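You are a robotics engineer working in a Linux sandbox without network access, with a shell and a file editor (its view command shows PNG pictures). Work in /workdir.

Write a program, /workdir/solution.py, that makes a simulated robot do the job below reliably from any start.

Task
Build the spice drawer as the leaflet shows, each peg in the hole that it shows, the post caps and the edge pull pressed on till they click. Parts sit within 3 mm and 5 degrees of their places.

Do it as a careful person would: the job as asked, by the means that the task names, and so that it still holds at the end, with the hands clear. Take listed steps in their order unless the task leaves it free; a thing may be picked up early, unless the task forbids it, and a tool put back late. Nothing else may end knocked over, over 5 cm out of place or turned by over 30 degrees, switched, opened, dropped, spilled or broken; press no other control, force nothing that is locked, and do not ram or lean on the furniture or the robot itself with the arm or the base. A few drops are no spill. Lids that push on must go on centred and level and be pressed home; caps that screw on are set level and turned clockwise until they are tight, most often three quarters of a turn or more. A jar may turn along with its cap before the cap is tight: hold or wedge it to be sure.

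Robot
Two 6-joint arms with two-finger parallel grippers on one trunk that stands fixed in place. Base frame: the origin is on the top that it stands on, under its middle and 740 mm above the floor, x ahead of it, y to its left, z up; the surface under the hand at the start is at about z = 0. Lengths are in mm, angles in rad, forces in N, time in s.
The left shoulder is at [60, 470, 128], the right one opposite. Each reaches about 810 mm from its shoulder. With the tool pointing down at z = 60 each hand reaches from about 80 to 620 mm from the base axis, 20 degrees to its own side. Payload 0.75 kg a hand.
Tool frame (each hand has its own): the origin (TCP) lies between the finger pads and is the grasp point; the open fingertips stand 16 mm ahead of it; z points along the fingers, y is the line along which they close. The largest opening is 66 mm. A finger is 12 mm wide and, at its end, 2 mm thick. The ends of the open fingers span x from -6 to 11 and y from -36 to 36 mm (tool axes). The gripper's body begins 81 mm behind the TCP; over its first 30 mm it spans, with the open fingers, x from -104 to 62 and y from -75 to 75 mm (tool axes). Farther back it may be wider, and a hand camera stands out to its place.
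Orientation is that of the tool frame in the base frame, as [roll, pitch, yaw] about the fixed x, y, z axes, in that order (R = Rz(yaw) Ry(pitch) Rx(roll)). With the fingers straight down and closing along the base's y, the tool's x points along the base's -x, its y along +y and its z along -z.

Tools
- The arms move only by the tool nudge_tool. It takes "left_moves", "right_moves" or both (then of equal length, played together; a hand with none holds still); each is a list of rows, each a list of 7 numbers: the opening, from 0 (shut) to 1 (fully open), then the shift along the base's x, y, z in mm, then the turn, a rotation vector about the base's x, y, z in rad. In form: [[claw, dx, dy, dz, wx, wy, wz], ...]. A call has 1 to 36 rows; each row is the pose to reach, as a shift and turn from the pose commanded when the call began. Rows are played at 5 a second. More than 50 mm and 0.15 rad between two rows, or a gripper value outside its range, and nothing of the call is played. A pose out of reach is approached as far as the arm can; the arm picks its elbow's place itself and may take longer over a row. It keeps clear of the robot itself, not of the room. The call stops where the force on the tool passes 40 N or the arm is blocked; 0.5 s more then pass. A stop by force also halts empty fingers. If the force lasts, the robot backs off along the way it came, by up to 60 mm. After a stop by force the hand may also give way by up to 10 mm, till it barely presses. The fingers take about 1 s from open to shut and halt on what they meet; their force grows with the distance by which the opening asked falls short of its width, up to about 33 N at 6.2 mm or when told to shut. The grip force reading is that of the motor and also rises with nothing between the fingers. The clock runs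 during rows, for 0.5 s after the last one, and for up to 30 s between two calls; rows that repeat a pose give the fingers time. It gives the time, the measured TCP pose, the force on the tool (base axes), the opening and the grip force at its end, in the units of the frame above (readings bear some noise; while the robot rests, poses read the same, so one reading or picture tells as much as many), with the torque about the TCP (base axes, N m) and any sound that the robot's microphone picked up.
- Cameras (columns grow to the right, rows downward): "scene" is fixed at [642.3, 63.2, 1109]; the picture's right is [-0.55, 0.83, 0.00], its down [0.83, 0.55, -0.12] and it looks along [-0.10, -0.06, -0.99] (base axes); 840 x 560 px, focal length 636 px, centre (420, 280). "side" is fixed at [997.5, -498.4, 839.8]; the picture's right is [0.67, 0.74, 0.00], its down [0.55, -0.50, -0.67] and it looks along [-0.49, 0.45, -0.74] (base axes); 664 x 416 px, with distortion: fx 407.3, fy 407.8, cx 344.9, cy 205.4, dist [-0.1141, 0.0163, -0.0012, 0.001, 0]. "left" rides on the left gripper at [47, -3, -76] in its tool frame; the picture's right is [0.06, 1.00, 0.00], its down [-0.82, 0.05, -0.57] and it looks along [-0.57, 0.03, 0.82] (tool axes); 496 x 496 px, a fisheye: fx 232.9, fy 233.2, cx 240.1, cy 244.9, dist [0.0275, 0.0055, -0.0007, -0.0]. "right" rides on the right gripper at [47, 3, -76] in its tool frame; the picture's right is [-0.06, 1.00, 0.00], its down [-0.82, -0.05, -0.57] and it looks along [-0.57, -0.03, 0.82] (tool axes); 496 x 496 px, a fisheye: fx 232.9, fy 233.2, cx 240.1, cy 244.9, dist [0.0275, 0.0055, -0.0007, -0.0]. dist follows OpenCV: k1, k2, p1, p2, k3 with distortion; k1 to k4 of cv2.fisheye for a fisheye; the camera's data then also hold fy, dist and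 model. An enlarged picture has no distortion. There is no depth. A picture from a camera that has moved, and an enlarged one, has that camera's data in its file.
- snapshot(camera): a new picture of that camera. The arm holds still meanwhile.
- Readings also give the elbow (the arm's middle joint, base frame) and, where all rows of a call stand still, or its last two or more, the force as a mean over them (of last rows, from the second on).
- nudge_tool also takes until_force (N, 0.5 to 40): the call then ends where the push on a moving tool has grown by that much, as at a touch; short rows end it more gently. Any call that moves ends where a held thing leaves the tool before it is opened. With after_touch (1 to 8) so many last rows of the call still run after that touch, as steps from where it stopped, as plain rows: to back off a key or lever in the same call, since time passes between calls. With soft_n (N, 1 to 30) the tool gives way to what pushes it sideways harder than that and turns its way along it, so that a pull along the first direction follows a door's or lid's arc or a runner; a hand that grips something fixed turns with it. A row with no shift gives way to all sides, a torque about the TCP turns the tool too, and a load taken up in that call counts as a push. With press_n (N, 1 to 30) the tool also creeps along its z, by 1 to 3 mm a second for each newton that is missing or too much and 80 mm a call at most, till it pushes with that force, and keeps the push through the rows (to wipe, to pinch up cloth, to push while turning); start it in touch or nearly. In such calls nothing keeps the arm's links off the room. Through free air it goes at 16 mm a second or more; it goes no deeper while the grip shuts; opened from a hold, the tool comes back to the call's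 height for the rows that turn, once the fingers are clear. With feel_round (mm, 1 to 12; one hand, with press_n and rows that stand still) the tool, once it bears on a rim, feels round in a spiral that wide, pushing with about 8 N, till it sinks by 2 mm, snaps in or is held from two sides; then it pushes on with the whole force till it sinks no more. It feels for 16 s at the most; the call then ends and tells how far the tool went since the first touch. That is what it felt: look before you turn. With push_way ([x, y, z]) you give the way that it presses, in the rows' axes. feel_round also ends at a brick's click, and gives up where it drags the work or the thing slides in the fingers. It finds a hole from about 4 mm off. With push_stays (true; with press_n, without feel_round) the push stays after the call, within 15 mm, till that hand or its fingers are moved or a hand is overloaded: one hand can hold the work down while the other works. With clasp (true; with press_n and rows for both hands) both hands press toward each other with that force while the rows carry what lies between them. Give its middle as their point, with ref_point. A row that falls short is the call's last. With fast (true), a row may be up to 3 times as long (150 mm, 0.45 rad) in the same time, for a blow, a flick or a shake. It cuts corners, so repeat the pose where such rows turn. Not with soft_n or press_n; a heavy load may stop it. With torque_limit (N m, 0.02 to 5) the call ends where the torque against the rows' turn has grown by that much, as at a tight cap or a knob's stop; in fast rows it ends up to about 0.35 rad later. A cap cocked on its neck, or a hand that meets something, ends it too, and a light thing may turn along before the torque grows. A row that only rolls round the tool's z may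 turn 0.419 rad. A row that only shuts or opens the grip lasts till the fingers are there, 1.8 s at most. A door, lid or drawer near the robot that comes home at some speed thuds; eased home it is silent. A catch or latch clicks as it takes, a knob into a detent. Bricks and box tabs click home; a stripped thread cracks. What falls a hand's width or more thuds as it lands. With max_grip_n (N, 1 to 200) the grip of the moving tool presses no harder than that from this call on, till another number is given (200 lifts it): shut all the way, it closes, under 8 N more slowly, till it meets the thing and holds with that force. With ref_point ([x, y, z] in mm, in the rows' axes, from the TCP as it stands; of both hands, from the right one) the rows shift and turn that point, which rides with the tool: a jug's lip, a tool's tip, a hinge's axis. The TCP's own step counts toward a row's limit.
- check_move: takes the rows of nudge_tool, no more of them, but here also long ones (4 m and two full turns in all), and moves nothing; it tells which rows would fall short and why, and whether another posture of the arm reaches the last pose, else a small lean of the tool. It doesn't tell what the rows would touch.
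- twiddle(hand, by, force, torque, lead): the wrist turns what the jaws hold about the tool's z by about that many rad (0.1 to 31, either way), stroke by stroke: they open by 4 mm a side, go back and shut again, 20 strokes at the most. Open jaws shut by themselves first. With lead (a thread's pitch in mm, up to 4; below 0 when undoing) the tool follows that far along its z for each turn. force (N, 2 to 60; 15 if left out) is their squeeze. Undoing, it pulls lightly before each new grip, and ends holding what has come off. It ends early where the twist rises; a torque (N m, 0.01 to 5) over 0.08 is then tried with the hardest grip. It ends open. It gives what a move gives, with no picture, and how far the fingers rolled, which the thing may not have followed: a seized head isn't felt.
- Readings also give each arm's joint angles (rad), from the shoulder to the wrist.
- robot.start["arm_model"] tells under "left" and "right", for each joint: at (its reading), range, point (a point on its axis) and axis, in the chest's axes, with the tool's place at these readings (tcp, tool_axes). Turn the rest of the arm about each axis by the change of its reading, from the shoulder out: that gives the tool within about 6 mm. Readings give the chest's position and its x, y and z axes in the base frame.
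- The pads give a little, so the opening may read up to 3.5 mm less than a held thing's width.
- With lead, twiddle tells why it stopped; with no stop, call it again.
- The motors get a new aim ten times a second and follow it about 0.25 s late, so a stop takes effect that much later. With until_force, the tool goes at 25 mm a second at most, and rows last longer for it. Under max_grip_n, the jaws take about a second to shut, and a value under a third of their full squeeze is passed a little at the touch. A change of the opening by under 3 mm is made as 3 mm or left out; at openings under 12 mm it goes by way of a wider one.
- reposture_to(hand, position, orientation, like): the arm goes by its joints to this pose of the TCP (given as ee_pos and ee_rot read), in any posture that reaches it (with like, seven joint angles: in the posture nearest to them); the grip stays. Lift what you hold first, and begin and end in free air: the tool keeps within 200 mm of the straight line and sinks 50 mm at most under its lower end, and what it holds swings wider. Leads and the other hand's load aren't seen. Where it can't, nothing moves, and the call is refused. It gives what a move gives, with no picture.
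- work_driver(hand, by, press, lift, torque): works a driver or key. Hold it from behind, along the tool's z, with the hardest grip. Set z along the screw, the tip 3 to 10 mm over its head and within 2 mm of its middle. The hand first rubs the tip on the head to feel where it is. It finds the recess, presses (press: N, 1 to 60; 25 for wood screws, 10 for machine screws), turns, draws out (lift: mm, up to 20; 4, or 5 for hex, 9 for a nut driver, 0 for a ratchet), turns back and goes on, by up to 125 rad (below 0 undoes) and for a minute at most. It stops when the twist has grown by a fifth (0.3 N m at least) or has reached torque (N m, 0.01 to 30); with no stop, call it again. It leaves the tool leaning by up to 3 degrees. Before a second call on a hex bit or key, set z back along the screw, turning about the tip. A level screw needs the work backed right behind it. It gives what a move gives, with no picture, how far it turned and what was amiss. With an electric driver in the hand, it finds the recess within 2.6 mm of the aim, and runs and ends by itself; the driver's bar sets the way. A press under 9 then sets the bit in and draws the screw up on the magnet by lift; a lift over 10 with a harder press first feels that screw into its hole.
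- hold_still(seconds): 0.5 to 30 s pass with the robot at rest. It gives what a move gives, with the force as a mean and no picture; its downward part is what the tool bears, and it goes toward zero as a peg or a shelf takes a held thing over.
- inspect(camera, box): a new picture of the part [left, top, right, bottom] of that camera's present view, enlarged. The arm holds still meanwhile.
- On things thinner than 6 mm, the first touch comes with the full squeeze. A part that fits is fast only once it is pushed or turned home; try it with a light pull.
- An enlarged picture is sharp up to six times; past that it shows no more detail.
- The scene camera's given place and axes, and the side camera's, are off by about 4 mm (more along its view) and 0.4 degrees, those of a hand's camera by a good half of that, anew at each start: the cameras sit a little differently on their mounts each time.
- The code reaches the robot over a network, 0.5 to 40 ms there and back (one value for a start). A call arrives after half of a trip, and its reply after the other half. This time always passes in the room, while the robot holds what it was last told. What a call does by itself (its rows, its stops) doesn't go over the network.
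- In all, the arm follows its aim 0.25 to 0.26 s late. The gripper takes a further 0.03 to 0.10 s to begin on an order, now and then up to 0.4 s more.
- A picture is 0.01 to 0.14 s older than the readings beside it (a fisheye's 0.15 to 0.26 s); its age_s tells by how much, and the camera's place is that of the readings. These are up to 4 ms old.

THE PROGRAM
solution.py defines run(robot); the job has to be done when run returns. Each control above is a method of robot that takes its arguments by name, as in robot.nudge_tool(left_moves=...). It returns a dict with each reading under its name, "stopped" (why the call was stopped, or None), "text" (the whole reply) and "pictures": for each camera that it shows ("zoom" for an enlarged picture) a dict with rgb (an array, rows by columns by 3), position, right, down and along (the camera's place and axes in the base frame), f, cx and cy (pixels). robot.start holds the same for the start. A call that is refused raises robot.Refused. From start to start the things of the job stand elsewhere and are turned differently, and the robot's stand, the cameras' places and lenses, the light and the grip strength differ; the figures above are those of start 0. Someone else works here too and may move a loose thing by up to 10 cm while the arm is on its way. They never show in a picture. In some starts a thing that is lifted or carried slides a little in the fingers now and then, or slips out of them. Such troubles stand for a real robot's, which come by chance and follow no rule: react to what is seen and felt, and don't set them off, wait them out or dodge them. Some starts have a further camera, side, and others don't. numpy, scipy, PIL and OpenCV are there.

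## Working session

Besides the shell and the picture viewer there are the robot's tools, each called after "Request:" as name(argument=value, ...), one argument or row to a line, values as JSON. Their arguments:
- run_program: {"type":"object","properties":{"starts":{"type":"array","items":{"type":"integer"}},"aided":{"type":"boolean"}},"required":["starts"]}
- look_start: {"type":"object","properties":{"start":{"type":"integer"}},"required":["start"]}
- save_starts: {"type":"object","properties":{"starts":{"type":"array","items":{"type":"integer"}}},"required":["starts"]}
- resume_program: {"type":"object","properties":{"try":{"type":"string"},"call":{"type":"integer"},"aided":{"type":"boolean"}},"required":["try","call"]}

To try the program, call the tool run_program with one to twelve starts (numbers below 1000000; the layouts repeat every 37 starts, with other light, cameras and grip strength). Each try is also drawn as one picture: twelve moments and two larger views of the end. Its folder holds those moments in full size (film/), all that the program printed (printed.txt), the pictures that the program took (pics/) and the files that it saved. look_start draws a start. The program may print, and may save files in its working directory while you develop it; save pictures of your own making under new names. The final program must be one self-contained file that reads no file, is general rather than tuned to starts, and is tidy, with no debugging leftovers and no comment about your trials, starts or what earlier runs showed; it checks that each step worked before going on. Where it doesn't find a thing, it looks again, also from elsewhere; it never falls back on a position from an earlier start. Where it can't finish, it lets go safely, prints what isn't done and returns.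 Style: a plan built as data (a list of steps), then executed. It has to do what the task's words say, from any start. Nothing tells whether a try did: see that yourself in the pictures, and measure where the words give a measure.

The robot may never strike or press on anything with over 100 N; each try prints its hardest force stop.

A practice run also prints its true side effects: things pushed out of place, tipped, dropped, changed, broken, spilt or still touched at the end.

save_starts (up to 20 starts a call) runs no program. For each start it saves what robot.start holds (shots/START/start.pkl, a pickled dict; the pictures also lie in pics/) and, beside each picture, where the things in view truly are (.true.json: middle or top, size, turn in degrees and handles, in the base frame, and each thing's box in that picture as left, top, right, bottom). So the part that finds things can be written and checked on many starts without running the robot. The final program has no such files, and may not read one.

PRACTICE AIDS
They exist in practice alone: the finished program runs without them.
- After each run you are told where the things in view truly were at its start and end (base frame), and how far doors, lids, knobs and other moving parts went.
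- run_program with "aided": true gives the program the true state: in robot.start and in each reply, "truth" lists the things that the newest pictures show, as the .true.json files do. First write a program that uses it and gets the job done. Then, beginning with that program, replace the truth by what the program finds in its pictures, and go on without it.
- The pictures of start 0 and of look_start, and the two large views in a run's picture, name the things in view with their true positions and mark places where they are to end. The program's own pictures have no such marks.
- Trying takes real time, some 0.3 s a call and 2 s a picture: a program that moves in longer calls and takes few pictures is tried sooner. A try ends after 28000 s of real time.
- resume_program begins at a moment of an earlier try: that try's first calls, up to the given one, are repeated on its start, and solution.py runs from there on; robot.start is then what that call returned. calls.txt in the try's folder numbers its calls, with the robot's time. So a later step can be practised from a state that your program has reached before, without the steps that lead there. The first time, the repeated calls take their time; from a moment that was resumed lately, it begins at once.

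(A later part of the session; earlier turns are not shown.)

```bash
cd /workdir && cat src/plan.py src/find.py
```

```text
# ---------------------------------------------------------------- choosing grips and hand-overs

PICK_SPREAD, PASS_SPREAD, RELEASE_SPREAD = 20.0, 17.0, 9.0
STAND_OFF, LIFT, HAND_OVER_COST = 45.0, 32.0, 2.5


@dataclass
class Grips:
    """Grips of one hand on a part: tool poses in the part's frame, widths and costs."""
    arm: object
    G: np.ndarray
    width: np.ndarray
    cost: np.ndarray

    def __getitem__(self, some):
        return Grips(self.arm, self.G[some], self.width[some], self.cost[some])

    def sample(self, count):
        """The best few and an even spread of the others that can be used."""
        order = np.argsort(self.cost)[:np.isfinite(self.cost).sum()]
        return self[order[np.unique((np.linspace(0, 1, count) ** 1.5 * (len(order) - 1)).astype(int))] if len(order) else order]


@dataclass
class Route:
    """The grips by which a part travels, and its poses where one hand passes it to the next."""
    cost: float
    grips: list
    meetings: list


def reach_cost(arm, tools, rise):
    """The worst awkwardness at a grip, backed off from it, and lifted with the part."""
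    return np.max([awkwardness(arm.posture(T)) for T in (tools, tools @ at(0, 0, -STAND_OFF), shifted(tools, UP * rise))], 0)


def tightness(tools, widths, spread, obstacles):
    """A cost for how near the hand comes to the obstacles on its way to a grip; infinite if it touches."""
    room = np.full(len(tools), 8.0)
    for width, back in itertools.product(np.unique(widths), (0, 0.4, 1)):
        some = (widths == width) & (room > 1)
        if some.any():
            hand = hand_blocks(min(66, width + spread), width).at(tools[some] @ at(0, 0, -back * STAND_OFF))
            room[some] = np.minimum(room[some], hand.clearance(obstacles, 8.0))
    return np.where(room > 1, 1.5 * ramp(room, 8, 1) ** 2, np.inf)


def access_cost(arm, tools, width, rise, spread, obstacles):
    """What it costs a hand to work at each of the tool poses."""
    cost, width = np.full(tools.shape[:-2], np.inf), np.broadcast_to(width, tools.shape[:-2])
    some = tools[..., 2, 2] < 0.1
    cost[some] = reach_cost(arm, tools[some], rise)
    some = np.isfinite(cost)
    cost[some] += tightness(tools[some], width[some], spread, obstacles)
    some = np.isfinite(cost)
    cost[some] += 2 / np.maximum(ramp(link_blocks(arm.shoulder, arm.posture(tools[some])).clearance(obstacles, 20.0), 4, 20), 1e-9) - 2
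    return np.where(cost < 50, cost, np.inf)


def grips_at(arm, kind, T, rise, spread, obstacles, extra=0.0):
    """All of a hand's grips on a part at T: one row for each turn that leaves the part the same."""
    G, width, weakness = kind.grips
    G = kind.turns[:, None] @ G
    return Grips(arm, G, np.broadcast_to(width, G.shape[:2]), access_cost(arm, T @ G, width, rise, spread, obstacles) + weakness + extra)


def meeting_tools(arm):
    """Poses over the middle of the table at which a hand can comfortably hold a part out."""
    grid = np.meshgrid((370, 430, 490), (-70, 0, 70), (200, 250), np.arange(-135, 16, 15) * DEG * arm.side,
                       np.arange(0, 1.7, 0.2), np.arange(-150, 151, 30) * DEG)
    x, y, z, heading, pitch, roll = (a.ravel() for a in grid)
    tools = tool_pose(np.c_[x, y, z], heading, pitch) @ rot_z(roll)
    cost = reach_cost(arm, tools, 0) + (z - 200) / 500
    return tools[cost < 1.2], cost[cost < 1.2]


def fitting_pairs(givers, takers, count):
    """For the cheapest givers' grips, the best of the takers' that can hold the part at the same time: a cost and two indices."""
    depths, radii = np.array([12, 2, -15, -45, -95, -150]), np.array([5, 7, 9, 14, 25, 35])
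    spines = [g.G[:, None, :3, 3] + depths[:, None] * g.G[:, None, :3, 2] for g in (givers, takers)]
    cost = givers.cost[:, None] + takers.cost
    for i, j in itertools.product(range(len(depths)), repeat=2):
        cost[norm(spines[0][:, None, i] - spines[1][:, j]) < radii[i] + radii[j]] = np.inf
    giving, taking = (hand_blocks(g.width.max() + spread, g.width.min(), 3.0) for g, spread in ((givers, RELEASE_SPREAD), (takers, PASS_SPREAD)))
    best, partner = np.full(len(cost), np.inf), np.zeros(len(cost), int)
    for _ in range(40):
        cost[cost >= np.minimum(best[:, None], np.sort(best)[:count][-1])] = np.inf
        a, b = np.unravel_index(np.argsort(cost, None)[:min(800, np.isfinite(cost).sum())], cost.shape)
        if not len(a):
            break
        between = inv(givers.G[a]) @ takers.G[b]
        room = taking.at(between).clearance(giving)
        some = room > 2.5
        for T in (between @ at(0, 0, -30), at(0, 0, 30) @ between):
            room[some] = np.minimum(room[some], taking.at(T[some]).clearance(giving))
        for i, j, total in zip(a, b, np.where(room > 2.5, cost[a, b] + 2 * ramp(room, 10, 2.5) ** 2, np.inf)):
            if total < best[i]:
                best[i], partner[i] = total, j
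        cost[a, b] = np.inf
    return [(best[i], i, partner[i]) for i in np.argsort(best)[:count] if np.isfinite(best[i])]


def hand_overs(kind, givers, tails, obstacles, count=30):
    """Routes that begin with one of the givers' grips and go on, by a hand-over, with one of the tails."""
    if not len(givers.G) or not tails:
        return []
    takers = Grips(givers.arm.other, *map(np.array, zip(*[(r.grips[0].G, r.grips[0].width, r.cost) for r in tails])))
    tools, ease = meeting_tools(givers.arm)
    routes = []
    for cost, i, j in fitting_pairs(givers, takers, count):
        parts = tools @ inv(givers.G[i])
        total = ease + reach_cost(takers.arm, parts @ takers.G[j], 0)
        best = np.argsort(total)[:60:4]
        sides = [Blocks.joined([hand_blocks(g.width + PASS_SPREAD).at(parts[best] @ g.G @ at(0, 0, -back)) for back in (0, STAND_OFF)]
                               + [link_blocks(g.arm.shoulder, g.arm.posture(parts[best] @ g.G))]) for g in (givers[i], takers[j])]
        room = Blocks.joined(sides + [kind.shape.blocks.at(parts[best])]).clearance(obstacles, 25.0)
        best = best[(room >= 25) & np.isfinite(total[best])]
        if len(best):
            routes.append(Route(cost + total[best[0]] + HAND_OVER_COST, [givers[i]] + tails[j].grips, [parts[best[0]]] + tails[j].meetings))
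    return routes


def best_route(kind, direct, givers, ends, obstacles, most=3):
    """The cheapest of the direct routes and those with hand-overs from the givers' grips to each arm's ends (as grips_at gives them)."""
    routes, tails, turns = [Route(np.inf, [], [])] + direct, {}, kind.turns[::max(1, len(kind.turns) // 8)]
    for arm in ends:
        last = Grips(arm, *kind.grips[:2], ends[arm].cost.min(0)).sample(220)
        tails[arm] = [Route(cost, [Grips(arm, T @ G, width, cost)], []) for T in turns for G, width, cost in zip(last.G, last.width, last.cost)]
    for more in reversed(range(most)):
        for grips in givers:
            least = grips.cost.min(initial=np.inf) + min([r.cost for r in tails[grips.arm.other]], default=np.inf) + HAND_OVER_COST
            if least < min(r.cost for r in routes):
                routes += hand_overs(kind, grips, tails[grips.arm.other], obstacles)
        if not more or np.isfinite(min(r.cost for r in routes)):
            break
        tails = {arm: hand_overs(kind, Grips(arm, *kind.grips).sample(120), tails[arm.other], obstacles, 120) for arm in ends}
    return min(routes, key=lambda r: r.cost)


def route_from_rest(kind, T, ends, obstacles, most):
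    """The cheapest route for a part that rests at T."""
    direct, givers = [], []
    for arm in ends:
        starts = grips_at(arm, kind, T, LIFT, PICK_SPREAD, obstacles)
        first = starts[starts.cost.argmin(0), np.arange(starts.cost.shape[1])]
        total = first.cost + ends[arm].cost.min(0)
        direct.append(Route(total.min(), [first[total.argmin()]], []))
        givers.append(first.sample(220))
    return best_route(kind, direct, givers, ends, obstacles, most)


# ---------------------------------------------------------------- finding things in a whole picture

def likeness(tint, colour):
    """How much each pixel, with its tint taken against that of the drawer bottom, looks like a colour."""
    red, blue, light = tint[..., 0], tint[..., 1], tint[..., 2]
    shade = np.minimum(light, 0)
    if colour == "green":
        return ramp(-red, 0.3, 0.5)
    if colour == "oak":
        return ramp(red + 0.09 * shade, 0.02, 0.07) * ramp(light, -1.3, -0.9)
    if colour in ("yellow", "brass"):
        return ramp(0.13 * shade - blue, *((0.08, 0.16) if colour == "yellow" else (0.25, 0.4)))
    plain = ramp(blue - red, 0.15, 0.3) * ramp(red, -0.4, -0.3)
    return plain if colour == "black" else plain * ramp(light, -1.3, -0.9)


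def wood_tint(view, camera, board):
    P = [(x, y, 0) for x in range(-90, 91, 10) for y in range(-110, 111, 10)]
    uv = view.project(apply(inv(camera) @ board, P))
    return np.median(sample(view.tint, uv[view.inside(uv)]), 0)


def paint(canvas, view, camera, shape, T, origin=(0, 0), value=1):
    for hull in shape.hulls:
        X = apply(inv(camera) @ T, hull)
        if X[:, 2].min() > 1:
            uv = np.clip(view.project(X) - origin, -2e4, 2e4)
            cv2.fillConvexPoly(canvas, np.round(cv2.convexHull(uv.astype(np.float32)) * 16).astype(np.int32), value, shift=4)
    return canvas


def without_long_patches(view, camera, like, most):
    """Leaves out the patches that reach farther than most across the table, such as tape on the floor."""
    _, patches, boxes, _ = cv2.connectedComponentsWithStats((like > 0.3).astype(np.uint8))
    long = [norm(view.on_level(camera, b[:2], 0) - view.on_level(camera, b[:2] + b[2:4], 0)) > most for b in boxes]
    return like * ~np.array(long)[patches]


def spot(view, camera, like, shape, stances, keep=6, step=110.0, level=lambda place: 0.0):
    """The poses, best first, at which the shape's silhouette covers what looks like it and its surroundings don't."""
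    margin = max(view.width, view.height)
    like = np.pad(like.astype(np.float32) - 0.3, margin)
    found, back = [], inv(camera)
    for seed in [np.array([x, y, 0.0]) for x in np.arange(150, 760, step) for y in np.arange(-605, 610, step)]:
        X = apply(back, seed + apply(stances[0], shape.middle) * UP)
        if X[2] < 40 or not view.inside(view.project(X), -20):
            continue
        scale = view.f / np.linalg.norm(X)
        reach, rim = int(0.65 * step * scale) + 2, int(4 * scale) + 2
        for stance in stances:
            T = shifted(stance, seed - apply(stance, shape.middle) * [1, 1, 0])
            uv = view.project(apply(back @ T, shape.corners))
            low, high = np.floor(uv.min(0)).astype(int) - rim - 1, np.ceil(uv.max(0)).astype(int) + rim + 2
            a, b = low - reach + margin, high + reach + margin
            if a.min() < 0 or b[0] > like.shape[1] or b[1] > like.shape[0]:
                continue
            window = like[a[1]:b[1], a[0]:b[0]]
            inner = paint(np.zeros((high - low)[::-1], np.uint8), view, camera, shape, T, low)
            if (window > 0.2).sum() < 0.25 * inner.sum():
                continue
            outer = cv2.dilate(inner, np.ones((2 * rim + 1,) * 2, np.uint8)) - inner
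            match = cv2.matchTemplate(window, (inner / max(inner.sum(), 1) - outer / max(outer.sum(), 1)).astype(np.float32), cv2.TM_CCORR)
            _, score, _, peak = cv2.minMaxLoc(match)
            middle = apply(T, shape.middle)
            pixel = view.project(apply(back, middle)) + peak - reach
            floor = level(view.on_level(camera, pixel, middle[2]))
            found.append((score, shifted(T, view.on_level(camera, pixel, middle[2] + floor) - middle)))
    chosen = []
    for score, T in sorted(found, key=lambda f: -f[0]):
        if all(np.abs(apply(T, shape.corners) - apply(other, shape.corners)).max() > 25 for _, other in chosen):
            chosen.append((score, T))
            if len(chosen) == keep:
                break
    return chosen


def turned(rests, degrees):
    return [rot_z(a * DEG) @ rest for rest in rests for a in degrees]


def spot_board(view, camera):
    """The rough pose of the drawer bottom, from its pattern of holes."""
    xs, ys = np.arange(50, 900, 2.0), np.arange(-600, 600, 2.0)
    plan, seen = plan_view(view, camera, SAME, xs, ys, BOARD_TOP)
    grey = np.log(plan.sum(2, dtype=np.float32) + 60)
    darker = cv2.morphologyEx(grey, cv2.MORPH_BLACKHAT, cv2.getStructuringElement(cv2.MORPH_ELLIPSE, (11, 11)))
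    spots = np.clip(cv2.GaussianBlur(darker, (0, 0), 1.0), 0, 0.35) * seen
    between = [(x + 22, y) for x, y in HOLES] + [(x, y - 17) for x, y in HOLES]
    marks = [(x, y, 1.0) for x, y in HOLES] + [(x, y, 1.5) for x, y in SOCKETS] + [(x, y, -0.6) for x, y in between]
    best, m = (-1.0, None), 90
    for yaw in np.arange(-60, 61, 1.5) * DEG:
        score = np.zeros((len(xs) - 2 * m, len(ys) - 2 * m), np.float32)
        for x, y, weight in marks:
            i, j = np.round(rot_z(yaw)[:2, :2] @ [x, y] / 2).astype(int) + m
            score += weight * spots[i:i + score.shape[0], j:j + score.shape[1]]
        i, j = np.unravel_index(score.argmax(), score.shape)
        if score[i, j] > best[0]:
            best = score[i, j], at(xs[i + m], ys[j + m], BOARD_TOP, yaw / DEG)
    return best[1]


def read_drawing(view, camera, leaflet):
    """The holes in which the leaflet's view from above shows pegs, or None if it can't be made out."""
    step, scale = 0.3, 0.264
    sheet = leaflet @ rot_y(np.pi / 2)
    downs, acrosses = np.arange(-120, 20, step), np.arange(40, 220, step)
    flat = np.log(plan_view(view, camera, sheet, downs, acrosses)[0].astype(np.float32) + 4)
    light = cv2.blur(flat.mean(2), (13, 13))
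    offsets = np.round(np.array(SOCKETS) * scale / step).astype(int)
    m = np.abs(offsets).max() + 10
    darkest = np.max([light[m + i:i - m, m + j:j - m] for i, j in offsets], 0)
    middle = np.array(np.unravel_index(darkest.argmin(), darkest.shape)) + m
    caps = []
    for i, j in middle + offsets:
        near = cv2.blur(flat.mean(2), (19, 19))[i - 9:i + 10, j - 9:j + 10]
        caps.append(np.array(np.unravel_index(near.argmin(), near.shape)) + [i - 9, j - 9])
    warp = cv2.getPerspectiveTransform(np.float32(SOCKETS), np.float32(caps))
    cells = cv2.perspectiveTransform(np.float32([HOLES]), warp)[0]
    green = sample(cv2.GaussianBlur(flat[..., 1] - flat[..., 0], (0, 0), 2.5), cells[:, ::-1])
    order = np.argsort(-green)
    if green[order[3]] - green[order[4]] < 0.15:
        return None
    return [HOLES[i] for i in sorted(order[:4])]
```

```bash
cd /workdir && cat src/fit.py; sed -n 95,213p src/shapes.py
```

```text
# ---------------------------------------------------------------- fitting shapes to pictures

class Body:
    """A shape or a camera at a pose, which is in the frame of its carrier if it rides with a camera.
    sigma, if given, frees the pose in a fit: its spread along and about the axes of pivot."""

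    def __init__(self, shape, T, sigma=None, used=True, pivot=SAME, carrier=None):
        self.shape, self.T, self.used, self.pivot, self.carrier = shape, squared_up(T), used, squared_up(pivot), carrier
        self.sigma = None if sigma is None else np.r_[sigma[:3], np.array(sigma[3:]) * DEG]
        self.score, self.count, self.spread = 0.0, 0, None

    @property
    def placed(self):
        return self.T if self.carrier is None else self.carrier.T @ self.T

    def moved(self, d):
        return squared_up(self.T @ self.pivot @ small_pose(d) @ inv(self.pivot))

    def offset(self, start):
        return as_vector(inv(start @ self.pivot) @ self.T @ self.pivot)


class Sight:
    """Pictures, each with the body that stands for its camera, and the bodies in them."""

    def __init__(self, views, bodies):
        self.views, self.bodies, self.cameras = views, bodies, list(dict.fromkeys(views.values()))

    @property
    def free(self):
        return [b for b in self.cameras + self.bodies if b.sigma is not None]

    def in_camera(self, body, view):
        return inv(self.views[view].T) @ body.placed

    def outline(self, body, view, spacing=4.0):
        """The body's edge points that this view should show, and their directions, in the body's frame."""
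        C = self.in_camera(body, view)
        edges = body.shape.edges(inv(C)[:3, 3])
        X, D = apply(C, edges.points), edges.directions
        uv = view.project(X)
        along = norm(view.project(X + 0.5 * D @ C[:3, :3].T) - uv) * 2
        keep = view.inside(uv, 4) & (X[:, 2] > 10) & (along * norm(X) > 0.15 * view.f)
        keep &= (np.arange(len(X)) * 0.618034) % 1 < along * edges.spacing / spacing
        P, D, X = (edges.points + edges.inset)[keep], D[keep], X[keep]
        seen = np.ones(len(P), bool)
        for other in self.bodies:
            if seen.any():
                B = inv(self.in_camera(other, view))
                seen[seen] = ~other.shape.hides(B[:3, 3], apply(B, X[seen]))
        return P[seen], D[seen]

    def normals(self, body, view, P, D):
        C = self.in_camera(body, view)
        X = apply(C, P)
        uv = view.project(X)
        t = view.project(X + 0.2 * D @ C[:3, :3].T) - uv
        t /= np.maximum(norm(t)[:, None], 1e-9)
        return X, uv, np.c_[-t[:, 1], t[:, 0]]

    @staticmethod
    def steps(view, uv, n, reach):
        """For each point the three clearest steps in colour across its edge: offsets in pixels and strengths."""
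        s = np.arange(-reach - 2, reach + 2.1, 0.5 if reach < 5 else 1.0)
        t = np.c_[n[:, 1], -n[:, 0]]
        spots = uv[:, None, None] + s[None, :, None, None] * n[:, None, None] + np.array([-2, 0, 2])[None, None, :, None] * t[:, None, None]
        profile = sample(view.smooth(0.9), spots).mean(2)
        k = int(round(1 / (s[1] - s[0])))
        g = np.linalg.norm(profile[:, 2 * k:] - profile[:, :-2 * k], axis=2)
        a, b, c = g[:, :-2], g[:, 1:-1], g[:, 2:]
        peak = np.where((b > a) & (b >= c), b, 0)
        place = s[k + 1:-k - 1] + (s[1] - s[0]) * 0.5 * (a - c) / np.minimum(a - 2 * b + c, -1e-9) * (peak > 0)
        best = np.argsort(-peak, 1)[:, :3]
        return np.take_along_axis(place, best, 1), np.take_along_axis(peak, best, 1)

    def matches(self, reach):
        """For each used body in each view: its edge points, their pixels and normals, and the steps near them."""
        for body, view in itertools.product([b for b in self.bodies if b.used], self.views):
            P, D = self.outline(body, view)
            if len(P):
                _, uv, n = self.normals(body, view, P, D)
                yield (body, view, P, uv, n) + self.steps(view, uv, n, reach)

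    def refine(self, reaches=(10, 6, 3, 2), starts=None):
        """Moves the free poses till the edges lie on the steps in the pictures; gives the share that does."""
        free = self.free
        starts = starts or [b.T.copy() for b in free]
        slot = {b: slice(6 * i, 6 * i + 6) for i, b in enumerate(free)}
        prior = np.concatenate([1 / b.sigma ** 2 for b in free])
        for reach in reaches:
            matches = list(self.matches(reach))
            for width in (0.6 * reach, 0.45 * reach, 0.35 * reach):
                H = np.diag(prior)
                g = -prior * np.concatenate([b.offset(s) for b, s in zip(free, starts)])
                for body, view, P, uv, n, place, strength in matches:
                    X = apply(self.in_camera(body, view), P)
                    now = view.project(X)
                    miss = place - ((now - uv) * n).sum(1)[:, None]
                    like = ramp(strength, FAINT, CLEAR) * (1 + np.minimum(strength, 0.3)) / (1 + (miss / width) ** 2) ** 2
                    pick = like.argmax(1)[:, None]
                    w, r = np.take_along_axis(like, pick, 1)[:, 0], np.take_along_axis(miss, pick, 1)[:, 0]
                    G = np.stack([((view.project(X + 0.05 * e) - now) * n).sum(1) / 0.05 for e in np.eye(3)], 1)
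                    w /= (PIXEL_NOISE ** 2 + (SHAPE_NOISE * norm(G)) ** 2) * (3 + len(P) / INDEPENDENT_EDGES)
                    J = np.zeros((len(P), len(prior)))
                    for mover, sign in ((body, 1), (body.carrier, 1), (self.views[view], -1)):
                        if mover in slot:
                            F = self.in_camera(mover, view) @ mover.pivot
                            A = sign * G @ F[:3, :3]
                            J[:, slot[mover]] += np.c_[A, np.cross(apply(inv(F), X), A)]
                    H += (J.T * w) @ J
                    g += (J.T * w) @ r
                step = np.linalg.solve(H, g)
                for b in free:
                    b.T = b.moved(step[slot[b]])
        for b in free:
            b.spread = np.linalg.inv(H)[slot[b], slot[b]]
        return self.rate()

    def rate(self):
        """Gives each body the share of its edge points that lie on a step, and returns that share over all.
        Cameras that show a fair number of points count alike."""
        tally = np.zeros((len(self.bodies), len(self.cameras), 2))
        for body, view, P, _, _, place, strength in self.matches(3):
            hits = (ramp(strength, FAINT, CLEAR) * np.exp(-(place / 1.5) ** 2)).max(1)
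            tally[self.bodies.index(body), self.cameras.index(self.views[view])] += hits.sum(), len(P)

        def share(hits, counts):
            return (hits / np.maximum(counts, 100)).sum() / max(np.minimum(counts / 100, 1).sum(), 1e-9)

        for body, (hits, counts) in zip(self.bodies, tally.transpose(0, 2, 1)):
            body.score, body.count = share(hits, counts), counts.sum()
        return share(*tally.sum(0).T)

    def search(self, mover, offsets, views, bodies, slack=2, keep=3):
        """The few poses of mover, out of many offsets from its pose, at which the bodies' edges lie best on the pictures'."""
        score, flows = np.zeros(len(offsets)), []
        for view in views:
            X, _, n = map(np.vstack, zip(*[self.normals(body, view, *self.outline(body, view, 6.0)) for body in bodies]))
            if len(X) < 8:
                continue
            some = np.linspace(0, len(X) - 1, min(len(X), 260)).astype(int)
            bins, maps = np.round(np.arctan2(n[some, 1], n[some, 0]) / (np.pi / 8)).astype(int) % 8, edge_maps(view, slack)
            F = self.in_camera(mover, view) @ mover.pivot
            moves = pose(offsets[:, :3], Rotation.from_rotvec(offsets[:, 3:]).as_matrix())
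            moves = F @ (inv(moves) if mover is self.views[view] else moves) @ inv(F)
            pixels = np.concatenate([view.project(X[some] @ M[:, :3, :3].transpose(0, 2, 1) + M[:, None, :3, 3]).round().astype(np.int32)
                                     for M in np.array_split(moves, 1 + len(moves) // 1500)])
            value = maps[bins, np.clip(pixels[..., 1], 0, view.height - 1), np.clip(pixels[..., 0], 0, view.width - 1)]
            score += np.where(view.inside(pixels), value, 0.15).sum(1)
            flows.append(pixels[:, ::10])
        if not flows:
            return []
        score *= 1 - 0.08 * ((offsets / np.maximum(np.abs(offsets).max(0), 1e-9)) ** 2).max(1)
        found, flows = [], np.concatenate(flows, 1)
        for i in np.argsort(-score)[:300]:
            if len(found) < keep and all(np.abs(flows[i] - flows[j]).max() > 3 * slack + 2 for j in found):
                found.append(i)
        return [mover.moved(offsets[i]) for i in found]

    def best_of(self, mover, poses, reaches=(8, 4, 2)):
        """Refines from each of the poses for mover and keeps the likeliest outcome; gives its share of edges on steps."""
        free = self.free
        starts, best = [b.T.copy() for b in free], None
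        for T in poses or [mover.T]:
            for b, s in zip(free, starts):
                b.T = s.copy()
            mover.T = T.copy()
            merit = self.refine(reaches, starts) - 0.02 * sum(np.log1p((b.offset(s) / b.sigma) ** 2).sum() for b, s in zip(free, starts))
            if best is None or merit > best[0]:
                best = merit, [(b.T, b.spread) for b in free]
        for b, (T, spread) in zip(free, best[1]):
            b.T, b.spread = T, spread
        return self.rate()

    def only(self, mover, bodies, poses):
        """As best_of, but freeing the mover alone and going by these bodies alone; its own pose is tried too."""
        everything = self.cameras + self.bodies
        before = [(b.sigma, b.used) for b in everything]
        for b in everything:
            b.sigma, b.used = b.sigma if b is mover else None, b in bodies
        share = self.best_of(mover, poses + [mover.T], (6, 3, 2))
        for b, state in zip(everything, before):
            b.sigma, b.used = state
        return share


FAINT, CLEAR, PIXEL_NOISE, SHAPE_NOISE, INDEPENDENT_EDGES = 0.02, 0.07, 0.5, 0.12, 10


def edge_maps(view, slack):
    """For eight directions, how clear an edge facing that way is within slack pixels of each pixel."""
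    key = ("edges", slack)
    if key not in view.cache:
        image = view.smooth(1.1)
        gx, gy = cv2.Sobel(image, cv2.CV_32F, 1, 0, ksize=1), cv2.Sobel(image, cv2.CV_32F, 0, 1, ksize=1)
        xx, xy, yy = (gx * gx).sum(2), (gx * gy).sum(2), (gy * gy).sum(2)
        disc = cv2.getStructuringElement(cv2.MORPH_ELLIPSE, (2 * slack + 1, 2 * slack + 1))
        maps = []
        for a in np.arange(8) * np.pi / 8:
            c, s = np.float32(np.cos(a)), np.float32(np.sin(a))
            across = np.sqrt(np.maximum(c * c * xx + 2 * c * s * xy + s * s * yy, 0))
            along = np.sqrt(np.maximum(s * s * xx - 2 * c * s * xy + c * c * yy, 0))
            clear = np.clip((across - 2 * along - FAINT) / (1.5 * CLEAR), 0, 1)
            maps.append(cv2.GaussianBlur(cv2.dilate(clear, disc), (0, 0), 0.4 * slack + 0.3))
        view.cache[key] = np.array(maps)
    return view.cache[key]


def offset_grid(*axes):
    """All offsets on a grid; each axis is 0 or (reach, step), in mm for the first three and degrees for the rest."""
    ticks = [np.zeros(1) if a == 0 else np.arange(-np.ceil(a[0] / a[1]), np.ceil(a[0] / a[1]) + 0.5) * a[1] for a in axes]
    return np.stack(np.meshgrid(*ticks), -1).reshape(-1, 6) * [1, 1, 1, DEG, DEG, DEG]
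            inside |= (np.hypot(P[:, 0], P[:, 1]) < r) & (P[:, 2] > z0) & (P[:, 2] < z1)
        return inside

    def _box_edges(self, roundings):
        """For each edge of each box: its points that stand out, the normals of its two faces, and its radius."""
        E = np.eye(3)
        for (corners, radius), k, a, b in itertools.product(zip(self.boxes, roundings), range(3), (0, 1), (0, 1)):
            i, j = (k + 1) % 3, (k + 2) % 3
            count = max(1, int((corners[1, k] - corners[0, k]) / self.spacing))
            t = corners[0, k] + (np.arange(count) + 0.5) / count * (corners[1, k] - corners[0, k])
            P = t[:, None] * E[k] + corners[a, i] * E[i] + corners[b, j] * E[j]
            filled = sum(self.contains(P + 0.02 * (s * E[i] + u * E[j])).astype(int) for s in (-1, 1) for u in (-1, 1))
            yield P[filled == 1], (2 * a - 1) * E[i], (2 * b - 1) * E[j], radius

    def edges(self, eye):
        """The edges, and the rods' outlines, as seen from eye."""
        facing = np.einsum("nkj,nj->nk", self.faces, eye - self.points)
        mix = np.where((facing > 0).all(1, keepdims=True), 1.0, np.abs(facing[:, ::-1]) + 1e-9)
        inset = self.rounding * np.einsum("nk,nkj->nj", mix / norm(mix)[:, None] - 1, self.faces)
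        P, D = [self.points], [self.directions]
        for r, z0, z1 in self.rods:
            z = np.arange(max(z0, self.floor) + 0.5, z1, self.spacing)
            spread = np.arccos(min(1.0, r / max(np.hypot(eye[0], eye[1]), 1e-6)))
            for a in np.arctan2(eye[1], eye[0]) + np.array([-spread, spread]):
                P.append(np.c_[r * np.cos(a) + 0 * z, r * np.sin(a) + 0 * z, z])
                D.append(np.tile(UP, (len(z), 1)))
        P, D = np.vstack(P), np.vstack(D)
        return Edges(P, D, np.full(len(P), self.spacing), np.vstack([inset, np.zeros((len(P) - len(inset), 3))]))

    def hides(self, eye, P):
        """Which points the shape hides from eye; a box with the eye inside it hides nothing."""
        d = P - eye
        d[np.abs(d) < 1e-9] = 1e-9
        hidden = np.zeros(len(P), bool)

        def crosses(boxes, d):
            a, b = (boxes[None, :, 0] + 0.03 - eye) / d[:, None], (boxes[None, :, 1] - 0.03 - eye) / d[:, None]
            return (np.maximum(np.minimum(a, b).max(2), 0) < np.minimum(np.maximum(a, b).min(2), 1)).any(1)

        near = crosses(self.bounds[None], d)
        d = d[near]
        if len(d):
            hit = crosses(self.boxes[((eye < self.boxes[:, 0]) | (eye > self.boxes[:, 1])).any(1)], d)
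            for r, z0, z1 in self.rods:
                a, b = (d[:, :2] ** 2).sum(1), d[:, :2] @ eye[:2]
                root = np.sqrt(np.maximum(b * b - a * (eye[:2] @ eye[:2] - (r - 0.05) ** 2), 0))
                s, u = (z0 + 0.03 - eye[2]) / d[:, 2], (z1 - 0.03 - eye[2]) / d[:, 2]
                hit |= np.maximum((-b - root) / a, np.maximum(np.minimum(s, u), 0)) < np.minimum((-b + root) / a, np.minimum(np.maximum(s, u), 1))
            hidden[near] = hit
        return hidden


class Group:
    """Shapes that move as one, each at its pose in the group's frame."""

    def __init__(self, members):
        self.members = [(shape, T, inv(T)) for shape, T in members]
        self.hulls = [apply(T, hull) for shape, T in members for hull in shape.hulls]
        self.corners = np.vstack(self.hulls)
        self.middle = (self.corners.min(0) + self.corners.max(0)) / 2

    def edges(self, eye):
        parts = [(T, shape.edges(apply(back, eye))) for shape, T, back in self.members]
        columns = zip(*[(apply(T, e.points), e.directions @ T[:3, :3].T, e.spacing, e.inset @ T[:3, :3].T) for T, e in parts])
        return Edges(*map(np.concatenate, columns))

    def hides(self, eye, P):
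        return np.any([shape.hides(apply(back, eye), apply(back, P)) for shape, _, back in self.members], 0)


class Lines:
    """Straight edges that hide nothing."""

    def __init__(self, segments):
        self.points = np.vstack([np.linspace(a, b, int(norm(np.subtract(b, a)) / 0.5)) for a, b in segments])
        self.directions = np.vstack([np.tile(unit(np.subtract(b, a)), (int(norm(np.subtract(b, a)) / 0.5), 1)) for a, b in segments])

    def edges(self, eye):
        return Edges(self.points, self.directions, np.full(len(self.points), 0.5), 0 * self.points)

    def hides(self, eye, P):
        return np.zeros(len(P), bool)


def panel(length, height, ribs=()):
    return Shape([box(-length / 2, length / 2, -3, 3, 0, height)] + rib_pairs(ribs, 3))


def rib_pairs(places, face):
    return [box(x + d - 2, x + d + 2, face, face + 5, 0.5, RIB_HEIGHT) for x in places for d in (-5.5, 5.5)]


RIB_HEIGHT, POST_HEIGHT, NOTCH_HEIGHT = 52.0, 80.0, 67.5
BOARD_TOP, TRAY_TOP, RACK_TOP = 22.0, 19.0, 9.0
SOCKETS = [(x, y) for x in (-108, 108) for y in (-128, 128)]
HOLES = [(x, y) for x in (-66, -22, 22, 66) for y in (30, 64, 98)]
TRAY_ROW = (-81, -27, 27, 81)
RACK_SLOTS = [(-150, 8.7)] + [(x, 3.6) for x in (-100, -50, 0, 50, 100)]

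BOTTOM = Shape([box(-120, 120, -140, 140, -14.8, 0)], round_holes=[(x, y, 0, 4.75) for x, y in HOLES],
               square_holes=[(x, y, 0, 6.3) for x, y in SOCKETS])
TRAY = Shape([box(-135, 135, -110, 110, -14, 0)], round_holes=[(-30, y, 0, 4.75) for y in TRAY_ROW],
             square_holes=[(-100, y, 0, 6.3) for y in TRAY_ROW])
RACK = Shape([box(-175, 125, -110, 110, -9, 0)] + [box(x + s * half, x + s * (half + 8), y - 19.6, y + 19.6, 0, 19.6)
                                                    for x, half in RACK_SLOTS for y in (-75, 75) for s in (-1, 1)])
LEAFLET = Shape([box(-3, 0, -210, 210, 0, 300)], spacing=2.0)
PEG = Shape(rods=[(8.9, 0, 53.3), (7.35, 53.3, 55), (4.45, -11.2, 0)], spacing=0.5)
POST = Shape([box(-5, 11, -11, 5, 0, 80), box(-11, -5, -11, -3.5, 0, 80), box(-11, -3.5, 3.5, 11, 0, 80), box(3.5, 11, 5, 11, 0, 80),
              square(5.7, -13.7, 0)], spacing=0.5)
POST_SLOTS = Lines([[(x, y, z) for z in (3, 77)] for lip in (-3.5, 3.5) for x, y in ((-11.05, lip), (lip, 11.05))])
CAP = Shape([square(14.25, 0.03, 4), square(14.25, -8.1, -0.03)], rounding=(1.0, 0.4), spacing=0.5)
CAP_HOLLOW = Lines([[apply(rot_z(k * np.pi / 2), (x, 11.5, -8.15)) for x in (-10, 10)] for k in range(4)])
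PULL = Shape([box(x0, x1, -40, 40, z0, z1) for x0, x1, z0, z1 in [(-11.2, 11.17, 0.03, 2.6), (11.23, 29.4, 0.03, 2.6), (-11.2, -8.5, -9.8, -0.03),
                                                                  (8.5, 11.2, -9.8, -0.03), (27, 29.4, -6, -0.03)]], rounding=0.5, spacing=0.5)
PULL_SEAM = Lines([[(x, y, z) for y in (-37, 37)] for x, z in ((11.2, 2.65), (8.5, -9.85), (11.2, -9.85))])
FRONT = Shape([box(-116.5, 116.5, -8, 8, 0, NOTCH_HEIGHT), box(-116.5, -41, -8, 8, NOTCH_HEIGHT, 70), box(41, 116.5, -8, 8, NOTCH_HEIGHT, 70),
               box(-122.5, 122.5, -3, 3, 0, 65)] + rib_pairs([0], 8))
BACK, RIBBED, PLAIN = panel(245, 70, [0]), panel(205, 70, [-35, 35]), panel(205, 70)
LONG, SHORT = panel(204, 54, [-37.5, 32.5]), panel(121, 54)
```

```bash
cd /workdir && grep -l "other way round" runs/*/log.txt | head; grep -h "^things" runs/051*/log.txt | cut -c1-260; grep -n -B7 "TROUBLE" runs/051_start77/log.txt | cut -c1-230 | head -60; sed -n 1,98p src/cam.py | grep -n "def \|class "
```

```text
runs/038_start59/log.txt
runs/038_start60/log.txt
runs/041_start65/log.txt
runs/041_start76/log.txt
things ('peg', array([480.9, 312.2,  40.9])) ('peg', array([480.8, 366.5,  40.9])) ('oak front panel', array([ 296.5, -313.3,   12.1])) ('peg', array([673.4, 180.7,  33.1])) ('peg', array([486. , 214.1,  33.1]))
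things ('peg', array([479.2, 255. ,  40.9])) ('peg', array([479.1, 309.2,  40.9])) ('oak front panel', array([ 289.1, -317.6,   39.9])) ('peg', array([670.7, 188.2,  33.1])) ('peg', array([548. , 444.1,  33.1]))
things ('oak front panel', array([ 377.5, -333.6,   44. ])) ('peg', array([483.4, 256.3,  40.9])) ('peg', array([482.6, 310.3,  40.9])) ('peg', array([676.5, -69.1,  33.1])) ('peg', array([365. , 451.1,  33.1]))
things ('oak front panel', array([ 378. , -328.5,   44. ])) ('peg', array([484. , 254.5,  40.9])) ('peg', array([483.9, 308.5,  40.9])) ('peg', array([515.8, 447.9,  33.1])) ('peg', array([377.4, 421.3,  33.1]))
things ('peg', array([475.3, 248.1,  40.9])) ('peg', array([476.4, 302.1,  40.9])) ('oak front panel', array([ 276.5, -414.7,   35.3])) ('peg', array([329.4, 200.8,  33.1])) ('peg', array([ 668.8, -101.1,   33.1]))
things ('peg', array([482.4, 201.9,  40.9])) ('peg', array([482.6, 256.1,  40.9])) ('oak front panel', array([ 306.3, -443.9,   41.4])) ('peg', array([380.6, 380.6,  33.1])) ('peg', array([660.3,  53.9,  33.1]))
things ('oak front panel', array([ 372.6, -381.8,   44. ])) ('peg', array([476. , 202.5,  40.9])) ('peg', array([475.7, 256.7,  40.9])) ('peg', array([340.6,  65.8,  33.1])) ('peg', array([501.1, 374.6,  33.1]))
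things ('oak front panel', array([ 366.8, -324.8,   44. ])) ('peg', array([476. , 258.1,  40.9])) ('peg', array([476.2, 312.2,  40.9])) ('peg', array([322.5, 350.3,  33.1])) ('peg', array([672.3, 252.1,  33.1]))
things ('oak front panel', array([ 376.9, -382.9,   44. ])) ('peg', array([477.8, 201.1,  40.9])) ('peg', array([479.4, 255.1,  40.9])) ('peg', array([ 656.7, -116.8,   33.1])) ('peg', array([652.5,  54.1,  33.1]))
things ('oak front panel', array([ 373.5, -335. ,   44. ])) ('peg', array([476.7, 249. ,  40.9])) ('peg', array([476.3, 303.2,  40.9])) ('peg', array([215.6, 315.7,  33.1])) ('peg', array([330.2, 394.3,  33.1]))
things ('peg', array([475.9, 245.1,  40.9])) ('peg', array([475.6, 299.2,  40.9])) ('oak front panel', array([ 286.3, -331.6,   41.1])) ('peg', array([219.3, 247.8,  33.1])) ('peg', array([503.6, 440.9,  33.1]))
things ('peg', array([472.6, 255.1,  40.9])) ('peg', array([473.1, 309.2,  40.9])) ('oak front panel', array([ 283.5, -333.5,   40.6])) ('peg', array([648.6, 134.4,  33.1])) ('peg', array([221.8, 275.2,  33.1]))
570-  seat plain side panel 0.78/633 [-0.9 -0.4  1.7  0.4  0.  -0. ]
571-== checkpoint 13 call 924 robot time 1479.4 real 2831 cpu 266
572-STEP 13 the oak front panel at (108, 0) on the drawer bottom
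573-  #211 fit scene 0.79/1461 [488.2  24.2  22.    0.   -0.   15.4]
574-  follow drawer bottom 0.79 [ 0.  -0.1  0.   0.  -0.   0.1] from home [-18.9  -2.5   0.    0.   -0.   14.3]
575- route 6.6 [ 329.5 -318.5   10.1] [('r', array([ 0., 25., 37.]), 'h-90 p1.57 r0'), ('l', array([46. ,  0. , 62.6]), 'h180 p0.92 r1')]
576-  #212 hand r oak 0.35/793 [-0.3 -0.9 -0.  -0.6  0.   0. ] err[10.4  8.   1.1] camr [-0.3  0.  -1.  -0.2 -0.1 -0.1]
577:TROUBLE the oak front panel isn't where it was call 930
--
595-  #224 hand r oak 0.63/813 [-0.9 -2.2 -0.1 -0.3  0.   0.6] err[4.  6.8 1.1] camr [ 1.1  0.4 -2.6  0.2  0.  -0.6]
596-  marks oak front panel [99.1 67.2]
597-  #225 hand r oak 0.67/816 [-0.8  0.5 -0.1  0.3  0.  -0. ] err[3.2 7.2 1. ] camr [ 0.5  0.8 -1.4  0.5  0.  -0. ]
598-   miss r [-0.3  0.3  4. ] [  3. -10.  -5.  -2.  17.   6.]
599-   miss r [-0.1 -0.6  5.2] [ -2. -13.  -7.   3.  24.   1.]
600-  closed r 14.0 off [ 1.4  0.6  2.6  0.5  0.3 -0.2] F 32.9
601-  #226 hand l oak 0.42/464 [ 1.9 -1.1  2.4 -0.5  0.4 -0.8] err[2.3 6.7 1.2]
602:TROUBLE the oak front panel can't be made out for the hand-over call 969
--
851-STEP 17 the short divider at (35, -64) on the drawer bottom
852-  #299 fit scene 0.79/2203 [487.8  24.3  22.    0.   -0.   15.3]
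853-  follow drawer bottom 0.79 [0.3 0.1 0.  0.  0.  0. ] from home [-19.3  -2.4   0.    0.   -0.   14.3]
854-  #300 fit scene 0.75/1413 [ 511.8 -265.2    9.    -0.    -0.     5.7]
855-  follow rack 0.75 [-0.  0. -0. -0. -0. -0.] 
856- route 4.0 [ 603.8 -182.3    9. ] [('r', array([-20.2,   0. ,  45.7]), 'h-0 p1.05 r0'), ('l', array([27.5, -0. , 52.2]), 'h180 p0.92 r0')]
857-  #301 hand r drawer 0.84/235 short 0.37/300 [0.1 5.2 0.  0.1 0.  0.1] err[1.7 7.3 0. ] camr [ 0.2 -0.   1.6  0.4  0.1  0. ]
858:TROUBLE the short divider isn't where it was call 1405
--
956-   back [-0.1  0.4  2.4] tilt [-0.2  0.4 -0.1] F [-3.  -2.7  1.3] call 1570
957-   force 4 [0.6 0.4 2.3] tilt [-0.1 -0.2  0.1] F [-0.8 -0.2  8.7] call 1571
958-   force 8 [-1.3 -0.9  2.2] tilt [-0.2  0.1 -0.1] F [ 1.6  1.7 10.2] call 1572
959-   force 12 [-0.2 -0.4  2. ] tilt [-0.6  0.4 -0.5] F [-3.4 -1.9 12.8] call 1573
960-   ! 1574 nudge_tool ['heard: snap']
961-   force 16 [-0.2 -0.1  1.2] tilt [-0.6  0.4 -0.5] F [-1.4  0.3 16.5] call 1574
962-  #336 hand r l drawer 0.45/122 cap 0.75/405 [ 0.2 -0.3  1.2  0.4 -0.1 -0. ] camr [-1.3  1.1  0.9  0.3  0.6  0.1] caml [ 0.1  0.8 -0.   0.2 -0.1 -0. ]
963:TROUBLE things aren't where they were call 1582
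5:class View:
8:    def __init__(self, camera, picture):
19:    def project(self, X):
38:    def rays(self, uv):
50:    def inside(self, uv, margin=0):
57:    def smooth(self, sigma):
64:    def tint(self):
71:    def on_level(self, camera, uv, z):
76:    def box_round(self, camera, points, most=6.0):
85:def sample(image, uv):
94:def plan_view(view, camera, frame, xs, ys, z=0.0):
```

```bash
cd /workdir && sed -n 1,110p src/arm.py
```

```text
# ---------------------------------------------------------------- the arms

class Trouble(Exception):
    """A move or a check that didn't come out as it should."""


class Snag(Trouble):
    """A part that is still in the hand hasn't gone into its place."""


class NoWay(Trouble):
    """No arm can bring a part to its place as things stand."""


class Link:
    """The robot's controls, with the latest readings."""

    def __init__(self, robot):
        self.robot, self.now, self.clicks = robot, dict(robot.start), 0
        self.lenses = {camera: View(camera, picture) for camera, picture in robot.start["pictures"].items()}

    def call(self, name, **arguments):
        try:
            reply = getattr(self.robot, name)(**arguments)
        except self.robot.Refused as refusal:
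            raise Trouble(f"{name} was refused: {refusal}") from None
        self.now.update(reply)
        self.clicks += sum(line.startswith("heard") and ("snap" in line or "click" in line) for line in reply["text"].splitlines())
        called(name, arguments, reply)  #dev
        return reply

    def picture(self, camera):
        return View(camera, self.call("snapshot", camera=camera)["pictures"][camera])

    def close_up(self, camera, T, points, most=6.0):
        """An enlarged picture of the points, from the camera at T."""
        frame = self.lenses[camera].box_round(T, points, most)
        return View(camera, self.call("inspect", camera=camera, box=[int(round(b)) for b in frame])["pictures"]["zoom"])


class Arm:
    """One arm. Poses given to it are true ones: it learns how its readings err, and allows for its joints' sag and friction."""

    ERROR_SPREAD = np.r_[np.array([1.5, 1.0, 1.0, 3, 3, 4]) * DEG, 10, 10, 3, 0.4, 0.4, 0.6, np.full(3, 0.25 * DEG)]
    # In mrad: a joint's sag and friction, as a constant and for each metre of the hand's lever about it.
    SAG = np.array([[0, -6.6, 0, 0, 0, 0], [0, 55.6, 31.1, 132, 95, 0]])
    FRICTION = np.array([[5.2, 0, 7.8, 1.5, 1.4, 4.2], [0, 26.5, 0, 0, 0, 0]])
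    STIFFNESS = np.array([43.0, 265.0, 227.0, 78.0, 37.0, 10.0]) * 1e3

    def __init__(self, link, hand):
        self.link, self.hand, self.side, self.base, self.other = link, hand, SIDE[hand], SHOULDER[hand], None
        self.mount = inv(self.read_pose()) @ link.lenses[hand].T
        self.error, self.sightings, self.bias = np.zeros(15), [], SAME
        self.aim, self.meant, self.aim_known = self.read_joints(), self.read_joints(), False
        self.trim, self.lead, self.push, self.claw = np.zeros(6), np.zeros(6), np.zeros(6), 1.0
        self.load, self.load_width, self.grasp = None, 0.0, SAME

    def reading(self, name):
        return self.link.now[f"{self.hand}_{name}"]

    def read_pose(self):
        return pose(self.reading("ee_pos"), Rotation.from_euler("xyz", self.reading("ee_rot")).as_matrix())

    def read_joints(self):
        return joints(self.base, self.read_pose())

    @property
    def width(self):
        return self.reading("width")

    @property
    def holds(self):
        return self.width > self.load_width - 4

    def modelled(self, read, error):
        return forward(self.base + error[6:9], read + error[:6])

    @property
    def shoulder(self):
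        return self.base + self.error[6:9]

    def posture(self, T):
        """The true joint angles with the tool at T."""
        return joints(self.shoulder, T)

    @property
    def T(self):
        """Where the tool truly is."""
        return self.bias @ self.modelled(self.read_joints(), self.error)

    @property
    def camera_in_tool(self):
        return self.mount @ small_pose(self.error[9:])

    @property
    def camera(self):
        return self.T @ self.camera_in_tool

    @property
    def shapes(self):
        """The hand and the links, each with its pose."""
        hand = Shape(finger_boxes(self.width + 1) + HAND_BODY, spacing=1e3)
        return [(hand, self.T), *zip(LINKS, link_poses(self.shoulder, self.read_joints() + self.error[:6]))]

    def joints_for(self, T):
        """What the joints read with the tool truly at T."""
        return self.posture(inv(self.bias) @ T) - self.error[:6]
```

```bash
cd /workdir && sed -n 577,612p runs/051_start77/log.txt | cut -c1-210; cat row.py; ./py row.py 051_start77 212 301
```

```text
TROUBLE the oak front panel isn't where it was call 930
  #213 at the trouble
  #214 fit scene 0.80/1461 [488.2  24.2  22.    0.   -0.   15.4]
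  follow drawer bottom 0.80 [-0. -0.  0.  0. -0. -0.] from home [-18.9  -2.5   0.    0.   -0.   14.3]
  #215 fit scene 0.74/1842 [ 512.2 -264.2    9.    -0.    -0.     4.7]
  follow rack 0.74 [-0.3  0.  -0.  -0.  -0.  -0. ] 
  #216 fit scene 0.83/1156 [510.9 339.2  19.    0.    0.    0. ]
  follow tray 0.83 [ 0. -0.  0.  0.  0.  0.] 
  #217 above back 0.53/277 [ 0.1 -0.  -0.   0.1  0.  -0. ] err[5.7 8.  0. ] long 0.80/206 [ 0.1  0.1  0.  -0.   0.  -0.1] err[ 3.4  7.7 -0. ] short 0.86/136 [-0.2  0.1  0.   0.   0.  -0. ] err[3.3 8.8 0. ] shor
  #218 above ribbed 0.91/205 [ 0.  -0.2 -0.   0.2  0.  -0.1] err[4.6 7.8 0. ] plain 0.84/188 [ 0.  -0.8  0.  -0.2  0.  -0. ] err[4.  8.3 0. ] post 0.92/100 [ 0.5  0.   0.  -0.1 -0.   0. ] err[4.2 8.7 0.2] post 
  #219 above cap 0.81/225 [-0. -0. -0. -0. -0.  0.] cap 0.74/223 [-0. -0. -0. -0. -0.  0.] edge 0.84/554 [-0.  0.  0.  0.  0. -0.]
  #220 above cap 0.71/248 [ 0.6 -0.  -0.   0.  -0.   0.1] cap 0.64/241 [ 0.5  0.1 -0.   0.  -0.   0.1]
  #221 fit scene 0.82/660 [ 323.  -316.4    8.4   68.6  -72.5  -71.9]
  #222 fit scene 0.75/655 [ 255.5 -312.     7.5   71.    65.8   67.2]
  marks oak front panel [100.  49.]
  #223 fit scene 0.79/1461 [488.2  24.2  22.    0.   -0.   15.4]
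  follow drawer bottom 0.79 [ 0. -0.  0.  0. -0.  0.] from home [-18.9  -2.5   0.    0.   -0.   14.3]
 route 6.6 [ 323.8 -316.3   10.3] [('r', array([ 0., 25., 33.]), 'h-90 p1.57 r1'), ('l', array([46. ,  0. , 62.6]), 'h180 p0.92 r1')]
  #224 hand r oak 0.63/813 [-0.9 -2.2 -0.1 -0.3  0.   0.6] err[4.  6.8 1.1] camr [ 1.1  0.4 -2.6  0.2  0.  -0.6]
  marks oak front panel [99.1 67.2]
  #225 hand r oak 0.67/816 [-0.8  0.5 -0.1  0.3  0.  -0. ] err[3.2 7.2 1. ] camr [ 0.5  0.8 -1.4  0.5  0.  -0. ]
   miss r [-0.3  0.3  4. ] [  3. -10.  -5.  -2.  17.   6.]
   miss r [-0.1 -0.6  5.2] [ -2. -13.  -7.   3.  24.   1.]
  closed r 14.0 off [ 1.4  0.6  2.6  0.5  0.3 -0.2] F 32.9
  #226 hand l oak 0.42/464 [ 1.9 -1.1  2.4 -0.5  0.4 -0.8] err[2.3 6.7 1.2]
TROUBLE the oak front panel can't be made out for the hand-over call 969
  #227 at the trouble
  #228 fit scene 0.79/1461 [488.2  24.2  22.    0.   -0.   15.4]
  follow drawer bottom 0.79 [-0.  0.  0.  0. -0.  0.] from home [-18.9  -2.5   0.    0.   -0.   14.3]
  #229 fit scene 0.73/1841 [ 512.5 -264.1    9.    -0.    -0.     4.7]
  follow rack 0.73 [ 0.3  0.1 -0.  -0.  -0.  -0. ] 
  #230 fit scene 0.83/1156 [511.  339.3  19.    0.    0.   -0. ]
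  follow tray 0.83 [ 0.   0.1  0.   0.   0.  -0.1] 
  #231 above back 0.51/308 [-0.1  0.  -0.   0.1 -0.   0. ] err[5.9 8.3 0. ] long 0.79/232 [-0.3  0.1  0.  -0.  -0.   0. ] err[ 3.6  7.4 -0. ] short 0.85/149 [-0.1  0.  -0.   0.  -0.  -0. ] err[3.5 8.7 0. ] shor
  #232 above ribbed 0.91/205 [ 0.  -0.2 -0.   0.2  0.  -0.1] err[4.6 7.8 0. ] plain 0.84/188 [ 0.  -0.8  0.  -0.1  0.  -0. ] err[4.  8.3 0. ] post 0.92/100 [ 0.5  0.   0.  -0.1 -0.   0. ] err[4.2 8.7 0.2] post 
  #233 above cap 0.82/225 [ 0.1 -0.  -0.  -0.  -0.   0. ] cap 0.75/223 [-0. -0. -0. -0. -0.  0.] edge 0.83/554 [-0.   0.   0.   0.   0.   0.1]
import sys,cv2,numpy as np
run=sys.argv[1]; ims=[]
for n in sys.argv[2:]:
    im=cv2.imread('/workdir/runs/%s/seen/%03d.jpg'%(run,int(n))) if run!='tmp' else cv2.imread('/tmp/seen/%03d.jpg'%int(n)); h,w=im.shape[:2]
    if w>h: im=im[:,(w-h)//2:(w+h)//2]
    im=cv2.resize(im[h//4:3*h//4,h//4:3*h//4],(400,400),interpolation=cv2.INTER_CUBIC); cv2.putText(im,n,(5,20),0,.6,(0,255,255),2); ims.append(im)
while len(ims)%4: ims.append(0*ims[0])
cv2.imwrite('/workdir/v/a.jpg',np.vstack([np.hstack(ims[i:i+4]) for i in range(0,len(ims),4)]),[1,90])
```

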